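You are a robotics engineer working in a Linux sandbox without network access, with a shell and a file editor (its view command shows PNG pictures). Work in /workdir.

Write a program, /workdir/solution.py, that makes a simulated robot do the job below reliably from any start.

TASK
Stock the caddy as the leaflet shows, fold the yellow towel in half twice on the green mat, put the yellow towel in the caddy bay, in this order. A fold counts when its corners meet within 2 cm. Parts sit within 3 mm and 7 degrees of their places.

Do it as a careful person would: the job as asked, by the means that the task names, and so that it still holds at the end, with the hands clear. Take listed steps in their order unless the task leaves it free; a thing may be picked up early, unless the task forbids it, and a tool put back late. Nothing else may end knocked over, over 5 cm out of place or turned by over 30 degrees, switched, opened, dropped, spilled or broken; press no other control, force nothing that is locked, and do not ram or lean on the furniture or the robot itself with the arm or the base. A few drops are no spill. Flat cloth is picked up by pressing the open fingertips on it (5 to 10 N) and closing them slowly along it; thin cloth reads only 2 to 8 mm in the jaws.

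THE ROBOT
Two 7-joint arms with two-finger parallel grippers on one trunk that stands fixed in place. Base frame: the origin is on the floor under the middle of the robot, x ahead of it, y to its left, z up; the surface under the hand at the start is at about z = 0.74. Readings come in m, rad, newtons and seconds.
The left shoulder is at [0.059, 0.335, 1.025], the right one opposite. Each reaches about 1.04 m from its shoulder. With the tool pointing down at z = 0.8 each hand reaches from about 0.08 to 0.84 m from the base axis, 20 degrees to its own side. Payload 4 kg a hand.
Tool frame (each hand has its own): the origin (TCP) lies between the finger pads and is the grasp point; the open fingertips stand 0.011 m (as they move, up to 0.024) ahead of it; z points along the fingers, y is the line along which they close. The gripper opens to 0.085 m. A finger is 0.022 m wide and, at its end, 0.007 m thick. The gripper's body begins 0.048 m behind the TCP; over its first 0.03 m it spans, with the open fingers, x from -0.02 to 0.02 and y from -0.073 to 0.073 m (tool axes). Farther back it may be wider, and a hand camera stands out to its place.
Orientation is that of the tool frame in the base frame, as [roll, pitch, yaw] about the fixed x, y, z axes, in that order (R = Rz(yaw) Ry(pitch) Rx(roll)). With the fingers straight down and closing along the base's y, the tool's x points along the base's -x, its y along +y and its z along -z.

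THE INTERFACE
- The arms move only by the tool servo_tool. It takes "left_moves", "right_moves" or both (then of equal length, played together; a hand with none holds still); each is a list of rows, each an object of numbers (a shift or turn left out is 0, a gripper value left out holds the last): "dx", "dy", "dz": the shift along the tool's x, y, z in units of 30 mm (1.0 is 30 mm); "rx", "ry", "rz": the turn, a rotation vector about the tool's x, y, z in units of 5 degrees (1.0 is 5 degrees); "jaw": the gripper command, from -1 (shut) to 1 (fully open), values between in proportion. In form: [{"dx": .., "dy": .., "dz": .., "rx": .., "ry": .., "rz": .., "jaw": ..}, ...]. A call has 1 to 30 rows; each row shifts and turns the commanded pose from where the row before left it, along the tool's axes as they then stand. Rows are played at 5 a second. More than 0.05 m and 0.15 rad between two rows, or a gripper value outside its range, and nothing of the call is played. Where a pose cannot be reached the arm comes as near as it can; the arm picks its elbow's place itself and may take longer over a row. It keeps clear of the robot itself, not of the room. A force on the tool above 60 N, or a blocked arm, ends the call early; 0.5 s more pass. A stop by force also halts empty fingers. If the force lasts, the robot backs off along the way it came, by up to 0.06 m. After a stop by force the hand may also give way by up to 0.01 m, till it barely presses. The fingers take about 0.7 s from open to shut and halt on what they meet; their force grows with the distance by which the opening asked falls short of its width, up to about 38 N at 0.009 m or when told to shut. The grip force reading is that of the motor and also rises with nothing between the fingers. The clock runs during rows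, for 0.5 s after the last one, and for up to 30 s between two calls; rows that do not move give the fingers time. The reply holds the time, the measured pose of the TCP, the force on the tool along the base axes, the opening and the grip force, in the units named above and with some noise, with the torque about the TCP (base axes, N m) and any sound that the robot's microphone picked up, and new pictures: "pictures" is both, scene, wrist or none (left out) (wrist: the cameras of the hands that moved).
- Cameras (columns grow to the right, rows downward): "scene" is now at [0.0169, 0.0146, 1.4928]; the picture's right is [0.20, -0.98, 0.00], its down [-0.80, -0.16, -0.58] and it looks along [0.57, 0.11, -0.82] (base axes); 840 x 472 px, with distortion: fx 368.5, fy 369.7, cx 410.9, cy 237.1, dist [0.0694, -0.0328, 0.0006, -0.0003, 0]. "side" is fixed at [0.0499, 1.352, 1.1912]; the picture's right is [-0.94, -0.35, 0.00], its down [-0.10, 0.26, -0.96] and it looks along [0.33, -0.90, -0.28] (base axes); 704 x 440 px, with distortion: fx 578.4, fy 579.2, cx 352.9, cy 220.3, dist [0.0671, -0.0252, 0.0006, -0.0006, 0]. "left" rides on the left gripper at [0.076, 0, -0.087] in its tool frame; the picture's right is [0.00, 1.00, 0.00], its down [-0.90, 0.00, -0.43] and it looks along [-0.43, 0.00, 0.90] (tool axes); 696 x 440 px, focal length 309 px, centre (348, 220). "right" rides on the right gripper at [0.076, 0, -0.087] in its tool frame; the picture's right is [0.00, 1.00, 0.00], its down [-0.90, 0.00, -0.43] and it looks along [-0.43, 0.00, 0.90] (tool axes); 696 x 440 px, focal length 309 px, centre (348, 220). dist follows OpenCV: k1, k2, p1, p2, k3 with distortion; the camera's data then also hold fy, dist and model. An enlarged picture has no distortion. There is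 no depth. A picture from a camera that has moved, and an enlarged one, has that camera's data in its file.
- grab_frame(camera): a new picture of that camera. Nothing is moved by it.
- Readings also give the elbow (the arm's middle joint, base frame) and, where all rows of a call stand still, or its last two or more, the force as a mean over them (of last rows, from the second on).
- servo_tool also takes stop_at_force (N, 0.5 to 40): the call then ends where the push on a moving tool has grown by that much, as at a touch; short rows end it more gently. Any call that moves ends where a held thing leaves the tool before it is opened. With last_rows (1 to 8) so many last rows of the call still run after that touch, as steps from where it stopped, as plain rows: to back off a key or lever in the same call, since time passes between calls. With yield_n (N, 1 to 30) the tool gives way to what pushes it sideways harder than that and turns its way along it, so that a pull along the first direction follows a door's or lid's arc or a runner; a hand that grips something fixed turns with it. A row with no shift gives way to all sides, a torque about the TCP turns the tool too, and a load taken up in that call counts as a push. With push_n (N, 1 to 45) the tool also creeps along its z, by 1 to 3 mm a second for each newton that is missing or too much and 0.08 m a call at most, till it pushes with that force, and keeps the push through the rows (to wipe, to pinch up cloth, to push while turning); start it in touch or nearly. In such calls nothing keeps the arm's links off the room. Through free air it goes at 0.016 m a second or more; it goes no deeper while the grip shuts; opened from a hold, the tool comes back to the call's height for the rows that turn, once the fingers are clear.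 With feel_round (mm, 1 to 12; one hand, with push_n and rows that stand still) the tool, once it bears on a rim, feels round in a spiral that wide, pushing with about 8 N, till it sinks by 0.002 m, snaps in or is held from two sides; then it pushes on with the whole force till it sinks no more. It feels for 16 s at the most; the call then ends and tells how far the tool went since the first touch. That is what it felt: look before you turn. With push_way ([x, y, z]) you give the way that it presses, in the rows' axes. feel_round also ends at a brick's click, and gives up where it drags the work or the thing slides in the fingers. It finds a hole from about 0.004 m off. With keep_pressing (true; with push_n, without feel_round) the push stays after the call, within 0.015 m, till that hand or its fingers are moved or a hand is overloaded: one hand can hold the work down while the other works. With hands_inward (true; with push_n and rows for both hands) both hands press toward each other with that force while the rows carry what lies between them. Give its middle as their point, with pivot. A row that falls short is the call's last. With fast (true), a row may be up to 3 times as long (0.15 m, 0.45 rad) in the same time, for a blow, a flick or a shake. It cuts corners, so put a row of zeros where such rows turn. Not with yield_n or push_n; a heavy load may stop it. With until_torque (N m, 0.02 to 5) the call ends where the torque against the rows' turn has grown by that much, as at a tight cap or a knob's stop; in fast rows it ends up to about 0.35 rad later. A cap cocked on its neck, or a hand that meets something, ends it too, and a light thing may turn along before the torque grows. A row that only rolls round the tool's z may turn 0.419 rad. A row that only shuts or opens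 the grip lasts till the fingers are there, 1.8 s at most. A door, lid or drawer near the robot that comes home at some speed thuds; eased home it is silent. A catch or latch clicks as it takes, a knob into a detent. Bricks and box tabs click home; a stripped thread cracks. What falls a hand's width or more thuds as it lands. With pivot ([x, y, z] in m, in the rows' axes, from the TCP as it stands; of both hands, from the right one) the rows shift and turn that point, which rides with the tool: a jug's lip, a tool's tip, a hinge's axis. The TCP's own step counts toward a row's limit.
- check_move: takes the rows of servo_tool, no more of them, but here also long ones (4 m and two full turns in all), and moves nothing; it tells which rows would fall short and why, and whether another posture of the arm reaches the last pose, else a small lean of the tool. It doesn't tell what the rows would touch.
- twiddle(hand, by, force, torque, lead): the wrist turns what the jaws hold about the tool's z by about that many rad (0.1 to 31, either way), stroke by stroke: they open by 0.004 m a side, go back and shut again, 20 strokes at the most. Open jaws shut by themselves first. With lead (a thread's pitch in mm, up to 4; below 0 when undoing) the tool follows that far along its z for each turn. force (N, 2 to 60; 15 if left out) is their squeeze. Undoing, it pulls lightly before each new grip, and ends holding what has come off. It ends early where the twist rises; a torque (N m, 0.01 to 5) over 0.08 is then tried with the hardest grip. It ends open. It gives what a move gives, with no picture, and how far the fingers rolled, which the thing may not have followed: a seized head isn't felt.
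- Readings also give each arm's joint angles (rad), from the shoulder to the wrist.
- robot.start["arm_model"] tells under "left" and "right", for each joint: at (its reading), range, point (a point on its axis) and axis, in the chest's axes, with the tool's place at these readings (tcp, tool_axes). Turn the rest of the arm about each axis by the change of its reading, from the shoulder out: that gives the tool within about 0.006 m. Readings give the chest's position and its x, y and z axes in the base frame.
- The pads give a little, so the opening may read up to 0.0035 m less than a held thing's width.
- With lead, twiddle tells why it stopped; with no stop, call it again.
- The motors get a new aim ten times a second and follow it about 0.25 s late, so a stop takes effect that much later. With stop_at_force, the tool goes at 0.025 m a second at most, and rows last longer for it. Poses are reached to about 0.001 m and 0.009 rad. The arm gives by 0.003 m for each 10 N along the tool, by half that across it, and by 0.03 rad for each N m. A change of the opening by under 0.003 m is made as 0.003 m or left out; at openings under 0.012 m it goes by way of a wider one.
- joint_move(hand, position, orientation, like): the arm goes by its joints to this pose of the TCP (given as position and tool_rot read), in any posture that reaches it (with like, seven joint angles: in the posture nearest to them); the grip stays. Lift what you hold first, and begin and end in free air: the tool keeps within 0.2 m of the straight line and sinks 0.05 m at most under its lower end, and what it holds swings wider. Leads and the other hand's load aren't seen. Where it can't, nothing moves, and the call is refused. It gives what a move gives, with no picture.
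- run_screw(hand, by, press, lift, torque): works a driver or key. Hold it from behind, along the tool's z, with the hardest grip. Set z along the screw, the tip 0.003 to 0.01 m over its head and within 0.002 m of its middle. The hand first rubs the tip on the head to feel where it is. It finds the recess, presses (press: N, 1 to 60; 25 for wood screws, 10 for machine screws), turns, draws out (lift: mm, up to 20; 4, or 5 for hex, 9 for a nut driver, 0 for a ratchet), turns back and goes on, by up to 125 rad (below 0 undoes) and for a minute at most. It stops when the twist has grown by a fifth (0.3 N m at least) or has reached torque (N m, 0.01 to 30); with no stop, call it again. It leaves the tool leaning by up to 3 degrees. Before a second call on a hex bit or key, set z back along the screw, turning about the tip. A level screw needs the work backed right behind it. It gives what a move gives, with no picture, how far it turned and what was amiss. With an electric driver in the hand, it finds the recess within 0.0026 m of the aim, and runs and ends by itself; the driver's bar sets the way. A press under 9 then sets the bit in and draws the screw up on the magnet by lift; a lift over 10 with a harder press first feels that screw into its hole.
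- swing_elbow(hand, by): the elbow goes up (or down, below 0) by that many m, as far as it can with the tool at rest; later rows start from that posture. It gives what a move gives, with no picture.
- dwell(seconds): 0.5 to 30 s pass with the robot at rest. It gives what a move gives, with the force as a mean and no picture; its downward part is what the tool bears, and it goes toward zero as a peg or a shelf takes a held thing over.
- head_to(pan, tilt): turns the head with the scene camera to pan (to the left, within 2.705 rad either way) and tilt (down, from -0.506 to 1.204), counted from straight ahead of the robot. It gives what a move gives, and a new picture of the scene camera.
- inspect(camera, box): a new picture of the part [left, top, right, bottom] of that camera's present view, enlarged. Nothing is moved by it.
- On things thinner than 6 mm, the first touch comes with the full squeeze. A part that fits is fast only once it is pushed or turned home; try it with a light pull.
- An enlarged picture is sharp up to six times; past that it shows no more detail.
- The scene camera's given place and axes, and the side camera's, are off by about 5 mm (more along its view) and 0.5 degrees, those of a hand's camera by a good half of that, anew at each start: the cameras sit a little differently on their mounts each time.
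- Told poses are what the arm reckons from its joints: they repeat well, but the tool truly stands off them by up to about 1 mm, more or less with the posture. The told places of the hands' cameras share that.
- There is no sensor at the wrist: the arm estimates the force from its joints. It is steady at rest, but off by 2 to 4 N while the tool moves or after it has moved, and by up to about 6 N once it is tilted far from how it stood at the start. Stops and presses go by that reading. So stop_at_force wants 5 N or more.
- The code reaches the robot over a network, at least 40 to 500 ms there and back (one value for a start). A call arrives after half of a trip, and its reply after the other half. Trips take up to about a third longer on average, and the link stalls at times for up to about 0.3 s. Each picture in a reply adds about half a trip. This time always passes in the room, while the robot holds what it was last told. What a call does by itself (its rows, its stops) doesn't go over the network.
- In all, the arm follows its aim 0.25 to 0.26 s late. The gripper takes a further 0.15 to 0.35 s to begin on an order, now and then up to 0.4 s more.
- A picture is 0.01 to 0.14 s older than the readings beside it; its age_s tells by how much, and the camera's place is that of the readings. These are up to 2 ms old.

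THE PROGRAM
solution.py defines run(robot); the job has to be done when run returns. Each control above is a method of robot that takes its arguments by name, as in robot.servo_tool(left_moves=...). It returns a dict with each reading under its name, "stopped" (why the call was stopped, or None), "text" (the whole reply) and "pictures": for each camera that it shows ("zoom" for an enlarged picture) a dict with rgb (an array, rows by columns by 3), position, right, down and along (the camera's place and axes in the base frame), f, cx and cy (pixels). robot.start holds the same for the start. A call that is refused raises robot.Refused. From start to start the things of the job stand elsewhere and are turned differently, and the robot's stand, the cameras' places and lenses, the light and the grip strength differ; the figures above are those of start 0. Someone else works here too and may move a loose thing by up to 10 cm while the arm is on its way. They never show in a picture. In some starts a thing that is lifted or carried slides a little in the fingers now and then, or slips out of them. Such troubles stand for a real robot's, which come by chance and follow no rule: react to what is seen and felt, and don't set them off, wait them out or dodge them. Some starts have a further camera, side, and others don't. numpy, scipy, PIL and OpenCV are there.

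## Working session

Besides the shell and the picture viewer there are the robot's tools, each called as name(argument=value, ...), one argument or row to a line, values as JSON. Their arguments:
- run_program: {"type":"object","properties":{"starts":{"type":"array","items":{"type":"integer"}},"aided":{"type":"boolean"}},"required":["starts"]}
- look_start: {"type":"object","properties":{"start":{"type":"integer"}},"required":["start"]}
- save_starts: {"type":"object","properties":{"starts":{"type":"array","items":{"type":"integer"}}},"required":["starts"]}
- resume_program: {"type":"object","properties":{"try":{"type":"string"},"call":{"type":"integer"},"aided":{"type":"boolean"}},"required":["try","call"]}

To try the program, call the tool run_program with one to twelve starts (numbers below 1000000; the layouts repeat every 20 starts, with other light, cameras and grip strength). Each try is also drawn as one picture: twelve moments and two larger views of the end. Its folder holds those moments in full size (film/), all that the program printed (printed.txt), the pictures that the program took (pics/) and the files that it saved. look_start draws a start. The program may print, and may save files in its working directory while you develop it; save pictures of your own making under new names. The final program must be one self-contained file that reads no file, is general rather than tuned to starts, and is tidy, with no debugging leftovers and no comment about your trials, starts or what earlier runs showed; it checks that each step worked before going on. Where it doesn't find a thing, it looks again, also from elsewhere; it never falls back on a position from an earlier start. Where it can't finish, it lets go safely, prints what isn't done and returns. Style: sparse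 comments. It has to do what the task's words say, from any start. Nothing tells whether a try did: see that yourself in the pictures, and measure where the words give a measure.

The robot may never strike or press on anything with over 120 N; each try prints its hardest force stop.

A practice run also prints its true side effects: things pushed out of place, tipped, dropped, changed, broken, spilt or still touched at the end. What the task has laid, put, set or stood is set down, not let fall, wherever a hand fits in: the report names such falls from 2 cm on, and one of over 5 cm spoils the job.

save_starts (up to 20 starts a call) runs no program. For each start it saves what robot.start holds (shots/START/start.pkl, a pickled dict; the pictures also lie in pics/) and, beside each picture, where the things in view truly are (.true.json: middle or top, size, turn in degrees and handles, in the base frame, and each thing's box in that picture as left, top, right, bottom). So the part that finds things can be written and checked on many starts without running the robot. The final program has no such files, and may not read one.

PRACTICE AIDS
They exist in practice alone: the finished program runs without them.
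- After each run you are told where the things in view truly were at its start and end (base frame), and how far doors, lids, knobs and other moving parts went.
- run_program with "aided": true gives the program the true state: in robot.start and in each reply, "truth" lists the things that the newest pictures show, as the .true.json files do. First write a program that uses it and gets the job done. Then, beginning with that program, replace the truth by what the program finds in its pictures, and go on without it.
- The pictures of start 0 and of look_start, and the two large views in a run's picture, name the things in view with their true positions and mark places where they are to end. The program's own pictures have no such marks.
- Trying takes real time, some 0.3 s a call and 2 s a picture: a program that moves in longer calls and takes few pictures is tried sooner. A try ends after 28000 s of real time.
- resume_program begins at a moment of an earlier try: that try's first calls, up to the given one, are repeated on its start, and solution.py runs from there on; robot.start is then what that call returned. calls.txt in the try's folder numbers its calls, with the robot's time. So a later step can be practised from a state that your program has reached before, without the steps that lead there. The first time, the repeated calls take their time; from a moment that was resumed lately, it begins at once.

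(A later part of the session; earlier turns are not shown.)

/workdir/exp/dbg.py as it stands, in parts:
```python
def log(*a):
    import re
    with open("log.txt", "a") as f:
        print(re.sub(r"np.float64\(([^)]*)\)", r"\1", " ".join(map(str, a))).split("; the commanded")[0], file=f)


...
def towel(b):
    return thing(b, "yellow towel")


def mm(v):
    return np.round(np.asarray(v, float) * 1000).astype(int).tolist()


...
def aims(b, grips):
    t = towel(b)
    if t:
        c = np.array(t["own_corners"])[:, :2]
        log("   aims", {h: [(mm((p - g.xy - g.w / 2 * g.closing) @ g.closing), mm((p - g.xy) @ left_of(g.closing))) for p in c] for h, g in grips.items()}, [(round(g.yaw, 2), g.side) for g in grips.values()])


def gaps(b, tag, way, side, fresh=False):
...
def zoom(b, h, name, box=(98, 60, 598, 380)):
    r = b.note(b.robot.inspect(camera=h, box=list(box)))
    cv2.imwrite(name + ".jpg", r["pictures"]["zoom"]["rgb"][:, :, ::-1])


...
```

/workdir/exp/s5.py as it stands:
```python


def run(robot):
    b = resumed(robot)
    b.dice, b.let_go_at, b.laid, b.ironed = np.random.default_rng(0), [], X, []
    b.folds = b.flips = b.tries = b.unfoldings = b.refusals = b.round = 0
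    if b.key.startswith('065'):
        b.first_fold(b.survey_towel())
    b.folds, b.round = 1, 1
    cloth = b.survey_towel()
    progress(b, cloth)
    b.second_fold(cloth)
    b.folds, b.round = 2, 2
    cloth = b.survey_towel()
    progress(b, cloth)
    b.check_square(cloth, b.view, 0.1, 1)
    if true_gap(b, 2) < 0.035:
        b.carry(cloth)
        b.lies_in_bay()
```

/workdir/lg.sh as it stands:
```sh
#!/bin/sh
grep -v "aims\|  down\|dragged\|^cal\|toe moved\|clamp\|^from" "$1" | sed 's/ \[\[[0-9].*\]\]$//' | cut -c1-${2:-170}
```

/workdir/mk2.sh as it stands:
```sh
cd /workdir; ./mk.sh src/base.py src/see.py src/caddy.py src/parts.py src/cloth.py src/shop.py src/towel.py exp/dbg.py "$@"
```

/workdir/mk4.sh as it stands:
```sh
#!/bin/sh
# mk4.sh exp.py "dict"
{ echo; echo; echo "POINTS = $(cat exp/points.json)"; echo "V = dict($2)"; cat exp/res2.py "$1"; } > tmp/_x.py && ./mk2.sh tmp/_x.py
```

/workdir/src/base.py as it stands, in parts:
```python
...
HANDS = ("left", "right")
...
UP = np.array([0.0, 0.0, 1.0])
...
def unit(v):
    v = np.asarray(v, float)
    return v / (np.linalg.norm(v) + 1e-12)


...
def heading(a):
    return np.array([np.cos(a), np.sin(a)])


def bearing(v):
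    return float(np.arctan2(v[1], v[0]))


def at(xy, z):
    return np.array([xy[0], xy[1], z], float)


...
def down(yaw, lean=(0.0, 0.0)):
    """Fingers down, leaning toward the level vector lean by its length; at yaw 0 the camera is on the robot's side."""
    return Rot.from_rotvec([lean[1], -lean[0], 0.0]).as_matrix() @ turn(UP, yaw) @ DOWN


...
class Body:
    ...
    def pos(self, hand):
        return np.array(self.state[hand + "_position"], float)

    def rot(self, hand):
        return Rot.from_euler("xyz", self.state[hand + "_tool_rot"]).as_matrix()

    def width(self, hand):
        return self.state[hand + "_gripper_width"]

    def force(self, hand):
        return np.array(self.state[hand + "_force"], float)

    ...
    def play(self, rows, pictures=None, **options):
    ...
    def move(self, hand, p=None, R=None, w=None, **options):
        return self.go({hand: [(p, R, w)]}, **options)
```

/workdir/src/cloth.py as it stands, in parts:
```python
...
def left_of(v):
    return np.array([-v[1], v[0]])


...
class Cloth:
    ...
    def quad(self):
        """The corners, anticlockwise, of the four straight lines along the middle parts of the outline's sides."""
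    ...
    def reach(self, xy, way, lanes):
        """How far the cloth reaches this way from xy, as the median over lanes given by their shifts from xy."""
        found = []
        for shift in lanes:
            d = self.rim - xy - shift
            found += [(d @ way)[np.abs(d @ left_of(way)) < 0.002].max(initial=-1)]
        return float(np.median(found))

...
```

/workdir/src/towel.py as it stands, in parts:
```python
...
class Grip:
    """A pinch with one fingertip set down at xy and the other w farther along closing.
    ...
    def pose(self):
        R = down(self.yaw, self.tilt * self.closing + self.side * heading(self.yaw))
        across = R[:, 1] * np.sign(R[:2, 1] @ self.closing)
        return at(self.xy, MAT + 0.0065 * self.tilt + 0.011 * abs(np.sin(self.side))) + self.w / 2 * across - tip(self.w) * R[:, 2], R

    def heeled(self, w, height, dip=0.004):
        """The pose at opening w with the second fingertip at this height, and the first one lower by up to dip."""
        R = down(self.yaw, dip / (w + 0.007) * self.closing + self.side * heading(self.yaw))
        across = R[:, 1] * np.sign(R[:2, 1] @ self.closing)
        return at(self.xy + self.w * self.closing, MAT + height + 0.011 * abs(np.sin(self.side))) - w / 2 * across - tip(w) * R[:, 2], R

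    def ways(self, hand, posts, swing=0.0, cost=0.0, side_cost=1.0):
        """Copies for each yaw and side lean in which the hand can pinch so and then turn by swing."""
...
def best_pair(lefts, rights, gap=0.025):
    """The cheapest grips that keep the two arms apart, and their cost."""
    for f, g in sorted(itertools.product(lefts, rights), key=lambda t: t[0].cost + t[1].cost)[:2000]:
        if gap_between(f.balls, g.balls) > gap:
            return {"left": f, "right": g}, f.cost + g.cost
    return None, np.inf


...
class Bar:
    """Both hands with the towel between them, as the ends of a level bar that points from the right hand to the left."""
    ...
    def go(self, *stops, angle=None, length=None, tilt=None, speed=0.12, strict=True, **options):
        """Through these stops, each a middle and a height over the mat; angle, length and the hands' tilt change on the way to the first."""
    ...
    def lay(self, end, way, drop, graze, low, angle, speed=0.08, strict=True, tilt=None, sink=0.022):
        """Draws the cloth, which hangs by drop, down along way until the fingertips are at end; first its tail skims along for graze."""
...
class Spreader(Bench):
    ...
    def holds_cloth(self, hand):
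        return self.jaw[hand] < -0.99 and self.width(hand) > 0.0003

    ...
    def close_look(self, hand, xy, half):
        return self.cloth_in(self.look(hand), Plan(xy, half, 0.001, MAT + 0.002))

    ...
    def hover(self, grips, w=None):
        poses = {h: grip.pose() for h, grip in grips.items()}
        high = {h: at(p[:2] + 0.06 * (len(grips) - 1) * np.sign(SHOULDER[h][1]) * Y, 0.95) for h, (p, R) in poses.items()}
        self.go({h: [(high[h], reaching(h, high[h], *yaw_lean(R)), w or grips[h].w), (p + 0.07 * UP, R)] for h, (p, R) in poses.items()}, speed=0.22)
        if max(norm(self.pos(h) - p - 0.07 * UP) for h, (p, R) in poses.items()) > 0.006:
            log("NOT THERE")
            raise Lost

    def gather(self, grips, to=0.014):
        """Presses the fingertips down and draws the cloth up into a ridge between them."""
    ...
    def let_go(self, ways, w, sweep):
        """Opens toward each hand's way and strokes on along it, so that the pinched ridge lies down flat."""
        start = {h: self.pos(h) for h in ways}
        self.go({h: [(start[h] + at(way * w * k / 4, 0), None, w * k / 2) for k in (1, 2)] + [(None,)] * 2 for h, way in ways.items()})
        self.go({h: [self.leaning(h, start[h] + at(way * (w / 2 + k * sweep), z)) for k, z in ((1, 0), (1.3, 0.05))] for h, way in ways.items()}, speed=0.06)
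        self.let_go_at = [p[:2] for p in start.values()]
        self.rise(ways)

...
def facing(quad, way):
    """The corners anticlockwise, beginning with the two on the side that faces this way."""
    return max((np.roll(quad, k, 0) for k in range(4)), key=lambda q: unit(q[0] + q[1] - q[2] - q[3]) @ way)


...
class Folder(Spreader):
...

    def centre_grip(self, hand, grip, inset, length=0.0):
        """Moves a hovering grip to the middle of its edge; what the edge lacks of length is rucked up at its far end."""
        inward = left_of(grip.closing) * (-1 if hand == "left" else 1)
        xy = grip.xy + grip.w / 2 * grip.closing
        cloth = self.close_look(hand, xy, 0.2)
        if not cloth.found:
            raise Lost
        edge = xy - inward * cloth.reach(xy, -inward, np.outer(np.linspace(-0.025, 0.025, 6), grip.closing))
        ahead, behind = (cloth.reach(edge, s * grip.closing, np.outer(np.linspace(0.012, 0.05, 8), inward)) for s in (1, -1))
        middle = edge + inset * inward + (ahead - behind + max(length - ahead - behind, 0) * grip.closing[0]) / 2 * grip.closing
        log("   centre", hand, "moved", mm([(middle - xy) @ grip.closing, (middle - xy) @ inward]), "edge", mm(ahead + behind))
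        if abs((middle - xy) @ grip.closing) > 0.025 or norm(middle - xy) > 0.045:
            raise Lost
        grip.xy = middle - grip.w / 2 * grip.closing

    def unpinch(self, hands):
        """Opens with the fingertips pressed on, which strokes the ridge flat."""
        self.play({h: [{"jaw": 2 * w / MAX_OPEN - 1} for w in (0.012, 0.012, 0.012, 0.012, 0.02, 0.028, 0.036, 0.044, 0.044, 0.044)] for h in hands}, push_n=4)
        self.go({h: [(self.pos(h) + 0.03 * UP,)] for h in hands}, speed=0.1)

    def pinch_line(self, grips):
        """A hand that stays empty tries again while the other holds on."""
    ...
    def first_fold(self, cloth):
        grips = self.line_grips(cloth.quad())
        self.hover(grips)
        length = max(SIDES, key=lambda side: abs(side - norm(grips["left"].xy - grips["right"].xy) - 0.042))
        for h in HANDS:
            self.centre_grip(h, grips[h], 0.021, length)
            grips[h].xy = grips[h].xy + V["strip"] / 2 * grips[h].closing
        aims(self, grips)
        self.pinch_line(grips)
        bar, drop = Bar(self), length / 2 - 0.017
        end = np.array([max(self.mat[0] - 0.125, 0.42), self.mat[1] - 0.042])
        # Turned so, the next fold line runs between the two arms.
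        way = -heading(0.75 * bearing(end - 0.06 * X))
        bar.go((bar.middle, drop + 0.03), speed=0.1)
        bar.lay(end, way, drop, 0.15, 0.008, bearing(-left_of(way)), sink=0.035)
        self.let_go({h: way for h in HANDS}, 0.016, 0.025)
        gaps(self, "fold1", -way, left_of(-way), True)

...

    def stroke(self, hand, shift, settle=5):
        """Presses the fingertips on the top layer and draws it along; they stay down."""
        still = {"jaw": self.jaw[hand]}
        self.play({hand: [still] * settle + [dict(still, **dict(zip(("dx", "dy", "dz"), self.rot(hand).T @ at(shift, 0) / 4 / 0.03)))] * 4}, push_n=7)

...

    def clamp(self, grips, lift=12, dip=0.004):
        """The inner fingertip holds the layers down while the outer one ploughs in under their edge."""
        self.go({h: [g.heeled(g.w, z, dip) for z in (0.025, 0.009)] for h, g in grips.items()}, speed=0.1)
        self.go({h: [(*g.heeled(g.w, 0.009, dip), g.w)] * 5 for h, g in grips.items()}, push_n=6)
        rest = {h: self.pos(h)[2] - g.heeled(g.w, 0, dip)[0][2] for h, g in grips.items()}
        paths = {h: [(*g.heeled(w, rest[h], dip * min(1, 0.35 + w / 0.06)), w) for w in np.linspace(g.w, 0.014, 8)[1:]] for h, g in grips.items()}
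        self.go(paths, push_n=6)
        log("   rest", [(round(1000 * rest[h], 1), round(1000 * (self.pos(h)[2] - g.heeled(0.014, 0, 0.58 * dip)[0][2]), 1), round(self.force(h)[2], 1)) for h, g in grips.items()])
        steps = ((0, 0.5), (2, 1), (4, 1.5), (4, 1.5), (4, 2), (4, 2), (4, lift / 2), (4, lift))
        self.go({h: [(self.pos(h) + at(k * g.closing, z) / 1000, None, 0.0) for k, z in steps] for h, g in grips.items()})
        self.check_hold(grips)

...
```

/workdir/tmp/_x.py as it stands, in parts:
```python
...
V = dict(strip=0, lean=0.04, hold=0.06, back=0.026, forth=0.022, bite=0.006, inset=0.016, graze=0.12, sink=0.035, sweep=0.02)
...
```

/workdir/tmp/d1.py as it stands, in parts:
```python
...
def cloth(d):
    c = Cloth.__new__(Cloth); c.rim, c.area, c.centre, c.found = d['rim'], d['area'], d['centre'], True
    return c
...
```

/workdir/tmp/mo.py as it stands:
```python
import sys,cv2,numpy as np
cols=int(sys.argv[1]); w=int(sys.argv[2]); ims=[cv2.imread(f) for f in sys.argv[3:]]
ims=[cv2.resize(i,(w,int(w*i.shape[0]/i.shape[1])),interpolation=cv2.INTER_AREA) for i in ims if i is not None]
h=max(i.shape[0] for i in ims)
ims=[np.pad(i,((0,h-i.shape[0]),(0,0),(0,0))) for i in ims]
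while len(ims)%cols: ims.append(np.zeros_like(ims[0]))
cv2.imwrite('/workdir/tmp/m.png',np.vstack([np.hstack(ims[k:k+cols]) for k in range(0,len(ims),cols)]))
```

```bash
cd /workdir && cp src/towel.py src/towel_v089.py.bak && python3 - <<'EOF'
s = open('src/towel.py').read()
a = s.index('    def stroke(self, hand')
b = s.index('    def clamp(self, grips')
new = '''    def stroke(self, hand, shift, settle=1):
        """Presses the fingertips on the top layer and draws it along; they stay down."""
        still, R = {"jaw": self.jaw[hand]}, self.rot(hand)
        rows = [still] * settle + [dict(still, **dict(zip(("dx", "dy", "dz"), R.T @ at(shift, 0) / 3 / 0.03)))] * 3
        self.play({hand: rows}, push_n=7, push_way=(R.T @ -UP).tolist())

    def pinch_beneath(self, grips, far, out, length):
        """The right hand draws the top layer back from the open edge, and the left one pinches the strip that this bares."""
        left, along, start = grips["left"], left_of(out), grips["right"].pose()[0]

        def seen():
            close = self.close_look("left", far, 0.2)
            if not close.found:
                raise Lost
            return close

        def drawn():
            return (start - self.pos("right"))[:2] @ out

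        self.move("right", start + 0.009 * UP, speed=0.1)
        self.stroke("right", np.zeros(2), 2)
        for strip in (V["bare"], V["bare"] + 0.005):
            self.move("left", left.pose()[0] + 0.03 * UP, w=left.w, speed=0.1)
            edges = []
            for _ in range(7):
                edges.append((drawn(), seen().reach(far - 0.04 * out, out, np.outer(np.linspace(-0.018, 0.018, 5), along)) - 0.04))
                bared = edges[-1][0] - edges[0][0] - (edges[0][1] - edges[-1][1])
                log("   edge", mm(edges[-1]), mm(bared), mm(self.pos("right")[2] - start[2]), self.force("right"))
                if bared > strip - 0.001 or drawn() > 0.035:
                    break
                self.stroke("right", -(strip - bared + 0.002) * out)
            zoom(self, "left", "zh%02d_1" % self.round)
            gaps(self, "drawn", out, along, True)
            left.xy = far + (edges[-1][1] + 0.011 - V["bite"]) * out - left.w / 2 * along
            self.gather({"left": left})
            self.go({"left": [(self.pos("left") + z / 1000 * UP, None, 0.0) for z in (1, 1.5, 2, 2.5, 3, 3.5, 4, 4)]})
            zoom(self, "left", "zh%02d_3" % self.round, (0, 0, 696, 440))
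            rim = seen().rim - far
            span = np.ptp(rim[rim @ out > -0.04] @ along)
            log("   width", self.width("left"), "span", mm(span - length))
            if self.holds_cloth("left") and span < length - 0.015:
                return self.stroke("right", (drawn() + V["forth"]) * out)
            self.unpinch(["left"])
        self.stroke("right", drawn() * out)
        raise Lost

    def second_fold(self, cloth):
        """A pinch takes one layer alone; with the lower one held, the top one rides on it."""
        a, b, c, d = facing(cloth.quad(), X)
        out = unit(a + b - c - d)
        along, posts = left_of(out), self.posts()

        def middle(xy, way):
            ahead, behind = (cloth.reach(xy, s * along, np.outer(np.linspace(0.012, 0.05, 8), -way)) for s in (1, -1))
            xy = xy + (ahead - behind) / 2 * along
            return xy + way * cloth.reach(xy, way, np.outer(np.linspace(-0.008, 0.008, 3), along)), ahead + behind

        def across(xy):
            return Grip(xy - 0.022 * along, along, 0.044)

        (far, length), (near, _) = middle((a + b) / 2, out), middle((c + d) / 2, -out)
        lefts = [g for g in across(far + 0.004 * out).ways("left", posts) if g.side * heading(g.yaw) @ out > 0.04]
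        grips, _ = best_pair(lefts, across(near + V["hold"] * out).ways("right", posts), 0.025)
        if not grips:
            raise Lost
        right = best_pair([grips["left"]], [g for g in across(near + V["inset"] * out).ways("right", posts) if g.yaw == grips["right"].yaw], 0.02)[0]["right"]
        log("   strip", [(round(g.yaw, 2), g.side) for g in (*grips.values(), right)])
        self.hover(grips)
        aims(self, grips)
        self.pinch_beneath(grips, far, out, length)
        gaps(self, "back", out, along, True)
        p, R = right.pose()
        self.go({"right": [(self.pos("right") + 0.015 * UP,), (p + 0.05 * UP, R)]}, speed=0.1)
        self.centre_grip("right", right, V["inset"], out)
        self.pinch_line({"right": right})
        zoom(self, "right", "zh%02d_c" % self.round, (0, 0, 696, 440))
        gaps(self, "both", out, along, True)
        self.depth = length / 2
        bar, drop = Bar(self), self.depth - 0.017
        angle = bar.angle - bearing(out)
        bar.go((bar.middle, drop + 0.03), speed=0.1)
        log("   widths", [self.width(h) for h in HANDS])
        gaps(self, "hanging", out, along, True)
        bar.lay(np.array([bar.middle[0] + 0.01, self.mat[1] - 0.14]), -Y, drop, V["graze"], 0.011, angle, sink=V["sink"])
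        gaps(self, "laid", Y, X, True)
        self.let_go({h: -Y for h in HANDS}, 0.016, V["sweep"])
        gaps(self, "fold2", Y, X, True)

'''
s = s[:a] + new + s[b:]
s = s.replace('''    def centre_grip(self, hand, grip, inset, length=0.0):
        """Moves a hovering grip to the middle of its edge; what the edge lacks of length is rucked up at its far end."""
        inward = left_of(grip.closing) * (-1 if hand == "left" else 1)
''', '''    def centre_grip(self, hand, grip, inset, inward, length=0.0):
        """Moves a hovering grip to the middle of its edge; what the edge lacks of length is rucked up at its far end."""
''').replace('''        for h in HANDS:
            self.centre_grip(h, grips[h], 0.021, length)
            grips[h].xy = grips[h].xy + V["strip"] / 2 * grips[h].closing
''', '''        for h, s in zip(HANDS, (-1, 1)):
            self.centre_grip(h, grips[h], 0.021, s * left_of(grips[h].closing), length)
''')
open('src/towel.py', 'w').write(s)
EOF
sed -i 's/\\|clamp\\|/\\|clamp \\|/' lg.sh
./mk4.sh exp/s5.py 'hold=0.05, bare=0.012, forth=0.0, bite=0.006, inset=0.016, graze=0.12, sink=0.035, sweep=0.0'
```

```text
(no output)
```

resume_program(
  try="084_start7",
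  call=90,
  aided=true,
)

```text
start 7: the program crashed; ended at 268 s after 41 calls; force stops 0; side effects: caddy towel is still touched; picture: runs/090_start7/film.png
truly, at the start (base frame, m): mix oil bottle middle [0.442, -0.335, 0.789], turned -63.0 degrees; mix oil bottle middle [0.577, -0.186, 0.789], turned -117.0 degrees; fuel stabilizer bottle middle [0.526, -0.339, 0.796], turned -91.0 degrees; grease jar middle [0.51, -0.231, 0.769], turned -170.0 degrees; plug socket middle [0.308, -0.17, 0.771], turned 0.0 degrees; long spark plug middle [0.36, -0.182, 0.787], turned 0.0 degrees; long spark plug middle [0.36, -0.23, 0.787], turned 0.0 degrees; tire gauge middle [0.36, -0.278, 0.808], turned 0.0 degrees; yellow towel middle [0.529, 0.277, 0.76], its own corners [[0.533, 0.291, 0.743], [0.453, 0.226, 0.746], [0.455, 0.21, 0.757], [0.662, 0.313, 0.744]], 28% lying open; green mat top [0.5, 0.335, 0.742], turned -90.0 degrees; caddy bay top [0.419, -0.01, 0.744], turned -90.0 degrees; tractor caddy middle [0.475, -0.01, 0.757], turned -90.0 degrees; leaflet middle [0.828, -0.079, 0.873], turned -98.0 degrees
truly, at the end (base frame, m): mix oil bottle middle [0.442, -0.335, 0.789], turned -63.0 degrees; mix oil bottle middle [0.577, -0.186, 0.789], turned -117.0 degrees; fuel stabilizer bottle middle [0.526, -0.339, 0.796], turned -91.0 degrees; grease jar middle [0.51, -0.231, 0.769], turned -170.0 degrees; plug socket middle [0.308, -0.17, 0.771], turned 0.0 degrees; long spark plug middle [0.36, -0.182, 0.787], turned 0.0 degrees; long spark plug middle [0.36, -0.23, 0.787], turned 0.0 degrees; tire gauge middle [0.36, -0.278, 0.808], turned 0.0 degrees; yellow towel middle [0.465, 0.326, 0.748], its own corners [[0.482,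 0.47, 0.748], [0.591, 0.263, 0.743], [0.594, 0.239, 0.743], [0.482, 0.475, 0.748]], 43% lying open; green mat top [0.5, 0.335, 0.742], turned -90.0 degrees; caddy bay top [0.419, -0.01, 0.744], turned -90.0 degrees; tractor caddy middle [0.475, -0.01, 0.757], turned -90.0 degrees; starter pawl box middle [0.4, 0.7, 0.75], turned 7.0 degrees
Traceback (most recent call last):
  File "solution.py", line 1930, in run
    b.second_fold(cloth)
    ~~~~~~~~~~~~~^^^^^^^
  File "solution.py", line 1540, in second_fold
    self.pinch_line({"right": right})
    ~~~~~~~~~~~~~~~^^^^^^^^^^^^^^^^^^
  File "solution.py", line 1386, in pinch_line
    raise Lost
<run_path>.Lost
```

```bash
cd /workdir && ./lg.sh runs/090_start7/log.txt; python3 tmp/mo.py 3 600 runs/090_start7/zh01_*.jpg runs/090_start7/it02.jpg runs/090_start7/zc02.jpg runs/090_start7/it90.jpg
```

```text
=== 1 203.9 folds 1 area 0.53 box [173, 306] short [6, 0, 0, 8] stray 6 0.51
   gaps now [((2, 1), [-2, 0, 1]), ((0, 3), [0, -5, 0])]
   strip [(3.68, -0.05), (3.68, -0.45), (3.68, -0.15)]
   edge [-1, -2] 0 2 [-1.2  1.1  6.3]
   edge [10, -9] 4 1 [3.4 3.1 4.7]
   edge [19, -18] 3 1 [4.6 2.9 8.7]
   edge [30, -30] 3 1 [3.3 2.8 5. ]
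   edge [40, -37] 6 1 [2.7 4.4 6.9]
   gaps drawn [((0, 3), [2, 8, 3]), ((2, 1), [-4, -1, 2])]
   width 0.0012 span -200
   gaps back [((0, 3), [3, 4, 1]), ((1, 2), [-10, -22, 0])]
      > 231.6 right hand out of reach, approached as far as the arm can: row 4 (row 4: the arm would meet the other arm; short by 0.009 m and 0.07 rad)
   centre right moved [2, -7] edge 278
   pinched line [0.0]
      > 244.2 right hand out of reach, approached as far as the arm can: row 1 (row 1: the arm would meet the other arm; short by 0.004 m and 0.0 rad)
   pinched line [0.0]
      > 255.8 right hand out of reach, approached as far as the arm can: row 2 (row 2: the arm would meet the other arm; short by 0.015 m and 0.0 rad)
   pinched line [0.0]
      > 268.1 right hand out of reach, approached as far as the arm can: row 2 (row 2: the arm would meet the other arm; short by 0.015 m and 0.0 rad)
[ WARN:0@0.009] global loadsave.cpp:275 findDecoder imread_('runs/090_start7/it02.jpg'): can't open/read file: check file path/integrity
[ WARN:0@0.009] global loadsave.cpp:275 findDecoder imread_('runs/090_start7/zc02.jpg'): can't open/read file: check file path/integrity
[ WARN:0@0.009] global loadsave.cpp:275 findDecoder imread_('runs/090_start7/it90.jpg'): can't open/read file: check file path/integrity
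```

View /workdir/tmp/m.png

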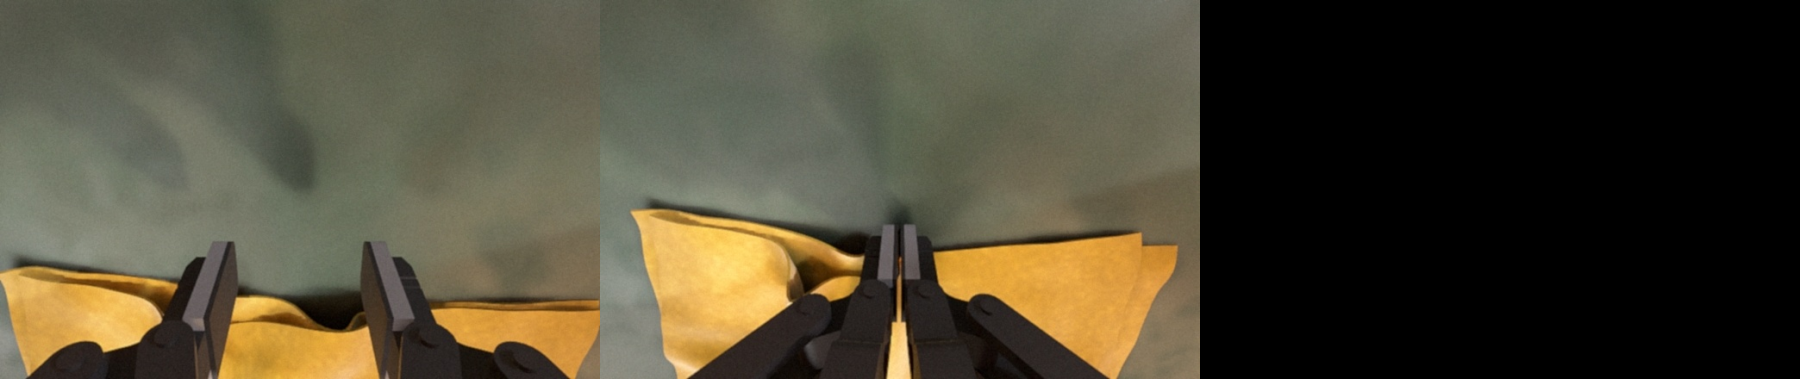

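```bash
cd /workdir && python3 - <<'EOF'
s = open('src/towel.py').read()
a = s.index('    def stroke(self, hand')
b = s.index('        self.centre_grip("right", right, V["inset"], out)')
new = '''    def ruck(self, grip, start, end):
        """With the right hand's near fingertip standing on the cloth, the far one moves the top layer from one opening to another."""
        level = self.pos("right") - grip.heeled(start, 0, 0)[0]
        widths = np.linspace(start, end, max(1, int(abs(end - start) / 0.0035)) + 1)[1:]
        self.go({"right": [(grip.heeled(w, 0, 0)[0] + level, None, w) for w in widths] + [(None,)]}, push_n=7)

    def pinch_beneath(self, grips, far, out):
        """The right hand draws the top layer back from the open edge, and the left one pinches the strip that this bares."""
        left, right, along = grips["left"], grips["right"], left_of(out)

        def edge():
            close = self.close_look("left", far, 0.08)
            if not close.found:
                raise Lost
            return close.reach(far - 0.04 * out, out, np.outer(np.linspace(-0.018, 0.018, 5), along)) - 0.04

        self.go({"left": [(left.pose()[0] + 0.03 * UP,)], "right": [(right.pose()[0] + 0.009 * UP,)]}, speed=0.1)
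        self.go({"right": [(None,)] * 5}, push_n=7)
        first = now = edge()
        drawn = 0.0
        while drawn < 0.024 and V["bare"] + first - now - drawn > 0.002:
            more = min(max(V["bare"] + first - now - drawn, 0.004), 0.028 - drawn)
            self.ruck(right, right.w - drawn, right.w - drawn - more)
            drawn, now = drawn + more, edge()
            log("   edge", mm([first, now, drawn]), mm(self.pos("right") - right.pose()[0]), self.force("right"), self.width("right"))
        zoom(self, "left", "zh%02d_1" % self.round)
        zoom(self, "right", "zh%02d_1r" % self.round, (0, 0, 696, 440))
        gaps(self, "drawn", out, along, True)
        left.xy = far + (now + 0.011 - V["bite"]) * out - left.w / 2 * along
        self.gather({"left": left})
        self.go({"left": [(self.pos("left") + z / 1000 * UP, None, 0.0) for z in (1, 1.5, 2, 2.5, 3, 3.5, 4, 4)]})
        zoom(self, "left", "zh%02d_3" % self.round, (0, 0, 696, 440))
        log("   width", self.width("left"))
        self.ruck(right, right.w - drawn, right.w)
        self.move("right", self.pos("right") + 0.03 * UP, speed=0.1)
        if not self.holds_cloth("left"):
            self.unpinch(["left"])
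            raise Lost

    def second_fold(self, cloth):
        """A pinch takes one layer alone; with the lower one held, the top one rides on it."""
        a, b, c, d = facing(cloth.quad(), X)
        out = unit(a + b - c - d)
        along, posts = left_of(out), self.posts()

        def middle(xy, way):
            ahead, behind = (cloth.reach(xy, s * along, np.outer(np.linspace(0.012, 0.05, 8), -way)) for s in (1, -1))
            xy = xy + (ahead - behind) / 2 * along
            return xy + way * cloth.reach(xy, way, np.outer(np.linspace(-0.008, 0.008, 3), along)), ahead + behind

        def across(xy):
            return Grip(xy - 0.022 * along, along, 0.044)

        (far, length), (near, _) = middle((a + b) / 2, out), middle((c + d) / 2, -out)
        lefts = [g for g in across(far + 0.004 * out).ways("left", posts) if g.side * heading(g.yaw) @ out > 0.04]
        grips, _ = best_pair(lefts, Grip(near + V["hold"] * out, -out, 0.05).ways("right", posts), 0.03)
        right = grips and best_pair([grips["left"]], across(near + V["inset"] * out).ways("right", posts), 0.03)[0]
        if not right:
            raise Lost
        right = right["right"]
        log("   strip", [(round(g.yaw, 2), g.side) for g in (*grips.values(), right)])
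        self.hover(grips)
        aims(self, grips)
        self.pinch_beneath(grips, far, out)
        gaps(self, "back", out, along, True)
        p, R = right.pose()
        self.go({"right": [(at(near - 0.02 * out, p[2] + 0.04),), (p + at(-0.035 * out, 0.05), R, right.w), (p + 0.05 * UP,)]}, speed=0.12)
'''
s = s[:a] + new + s[b:]
open('src/towel.py', 'w').write(s)
EOF
./mk4.sh exp/s5.py 'hold=0.068, bare=0.012, bite=0.006, inset=0.016, graze=0.12, sink=0.035, sweep=0.0'
```

```text
(no output)
```

resume_program(
  try="084_start7",
  call=90,
  aided=true,
)

```text
start 7: the program ran to its end; ended at 306 s after 61 calls; force stops 0; side effects: none; picture: runs/091_start7/film.png
truly, at the start (base frame, m): mix oil bottle middle [0.442, -0.335, 0.789], turned -63.0 degrees; mix oil bottle middle [0.577, -0.186, 0.789], turned -117.0 degrees; fuel stabilizer bottle middle [0.526, -0.339, 0.796], turned -91.0 degrees; grease jar middle [0.51, -0.231, 0.769], turned -170.0 degrees; plug socket middle [0.308, -0.17, 0.771], turned 0.0 degrees; long spark plug middle [0.36, -0.182, 0.787], turned 0.0 degrees; long spark plug middle [0.36, -0.23, 0.787], turned 0.0 degrees; tire gauge middle [0.36, -0.278, 0.808], turned 0.0 degrees; yellow towel middle [0.529, 0.277, 0.76], its own corners [[0.533, 0.291, 0.743], [0.453, 0.226, 0.746], [0.455, 0.21, 0.757], [0.662, 0.313, 0.744]], 28% lying open; green mat top [0.5, 0.335, 0.742], turned -90.0 degrees; caddy bay top [0.419, -0.01, 0.744], turned -90.0 degrees; tractor caddy middle [0.475, -0.01, 0.757], turned -90.0 degrees; leaflet middle [0.828, -0.079, 0.873], turned -98.0 degrees
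truly, at the end (base frame, m): mix oil bottle middle [0.442, -0.335, 0.789], turned -63.0 degrees; mix oil bottle middle [0.577, -0.186, 0.789], turned -117.0 degrees; fuel stabilizer bottle middle [0.526, -0.339, 0.796], turned -91.0 degrees; grease jar middle [0.51, -0.231, 0.769], turned -170.0 degrees; plug socket middle [0.308, -0.17, 0.771], turned 0.0 degrees; long spark plug middle [0.36, -0.182, 0.787], turned 0.0 degrees; long spark plug middle [0.36, -0.23, 0.787], turned 0.0 degrees; tire gauge middle [0.36, -0.278, 0.808], turned 0.0 degrees; yellow towel middle [0.407, -0.014, 0.751], its own corners [[0.493, 0.054, 0.751], [0.469, 0.051, 0.745], [0.477, 0.054, 0.749], [0.491, 0.058, 0.753]], 26% lying open; green mat top [0.5, 0.335, 0.742], turned -90.0 degrees; caddy bay top [0.419, -0.01, 0.744], turned -90.0 degrees; tractor caddy middle [0.475, -0.01, 0.757], turned -90.0 degrees; leaflet middle [0.828, -0.079, 0.873], turned -98.0 degrees
```

```bash
cd /workdir && ./lg.sh runs/091_start7/log.txt; python3 tmp/mo.py 3 600 runs/091_start7/zh01_*.jpg runs/091_start7/it02.jpg runs/091_start7/zc02.jpg runs/091_start7/it90.jpg
```

```text
=== 1 203.9 folds 1 area 0.53 box [173, 306] short [6, 0, 0, 8] stray 6 0.51
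   gaps now [((2, 1), [-2, 0, 1]), ((0, 3), [0, -5, 0])]
   strip [(3.68, -0.05), (-1.04, -0.6), (3.68, -0.2)]
   edge [-2, -5, 12] [-7, 3, 3] [1.8 0.1 5.1] 0.038
   edge [-2, -5, 16] [-8, 2, 3] [ 2.5 -2.3  5.8] 0.0345
   gaps drawn [((0, 3), [-4, 6, 1]), ((2, 1), [-3, 5, 2])]
   width 0.0021
   gaps back [((3, 0), [2, -2, 1]), ((2, 1), [-3, 4, 2])]
   centre right moved [2, -2] edge 293
   pinched line [0.0028]
   gaps both [((3, 0), [2, -1, 1]), ((2, 1), [-11, 7, 3])]
   widths [0.0021, 0.0023]
   gaps hanging max 44 [(2, [0, 0, 32]), (0, [3, 31, 36]), (3, [1, 2, 36]), (1, [-9, -11, 39])]
   gaps laid max 23 [(1, [0, 0, 1]), (2, [-2, 10, 3]), (0, [10, 16, 9]), (3, [5, 21, 10])]
   gaps fold2 max 17 [(1, [0, 0, 2]), (2, [-3, 6, 2]), (0, [9, 10, 8]), (3, [5, 15, 9])]
=== 2 259.8 folds 2 area 0.28 box [157, 177] short [6, 15, 3, 4] stray 11 0.26
   gaps now max 17 [(1, [0, 0, 2]), (2, [-3, 6, 2]), (0, [9, 10, 8]), (3, [5, 15, 9])]
   square [157, 177] depth 2
   square top [-1, -5] tips 8 all 8 tip [-8, -2]
   rest [(4.7, 3.0, 5.0)]
   pinched [0.0071]
   pinched line [0.0028]
   gaps clamped max 18 [(1, [0, 0, 1]), (2, [-3, 6, 2]), (0, [-1, 17, 6]), (3, [4, 15, 8])]
   gaps over max 18 [(1, [0, 0, 1]), (2, [-1, 6, 2]), (0, [0, 17, 5]), (3, [7, 15, 8])]
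   gaps down max 27 [(1, [0, 0, 3]), (2, [3, 8, 7]), (0, [2, 26, 9]), (3, [7, 24, 11])]
   gaps in bay max 25 [(1, [0, 0, 3]), (2, [3, 8, 7]), (0, [3, 24, 9]), (3, [7, 22, 11])]
```

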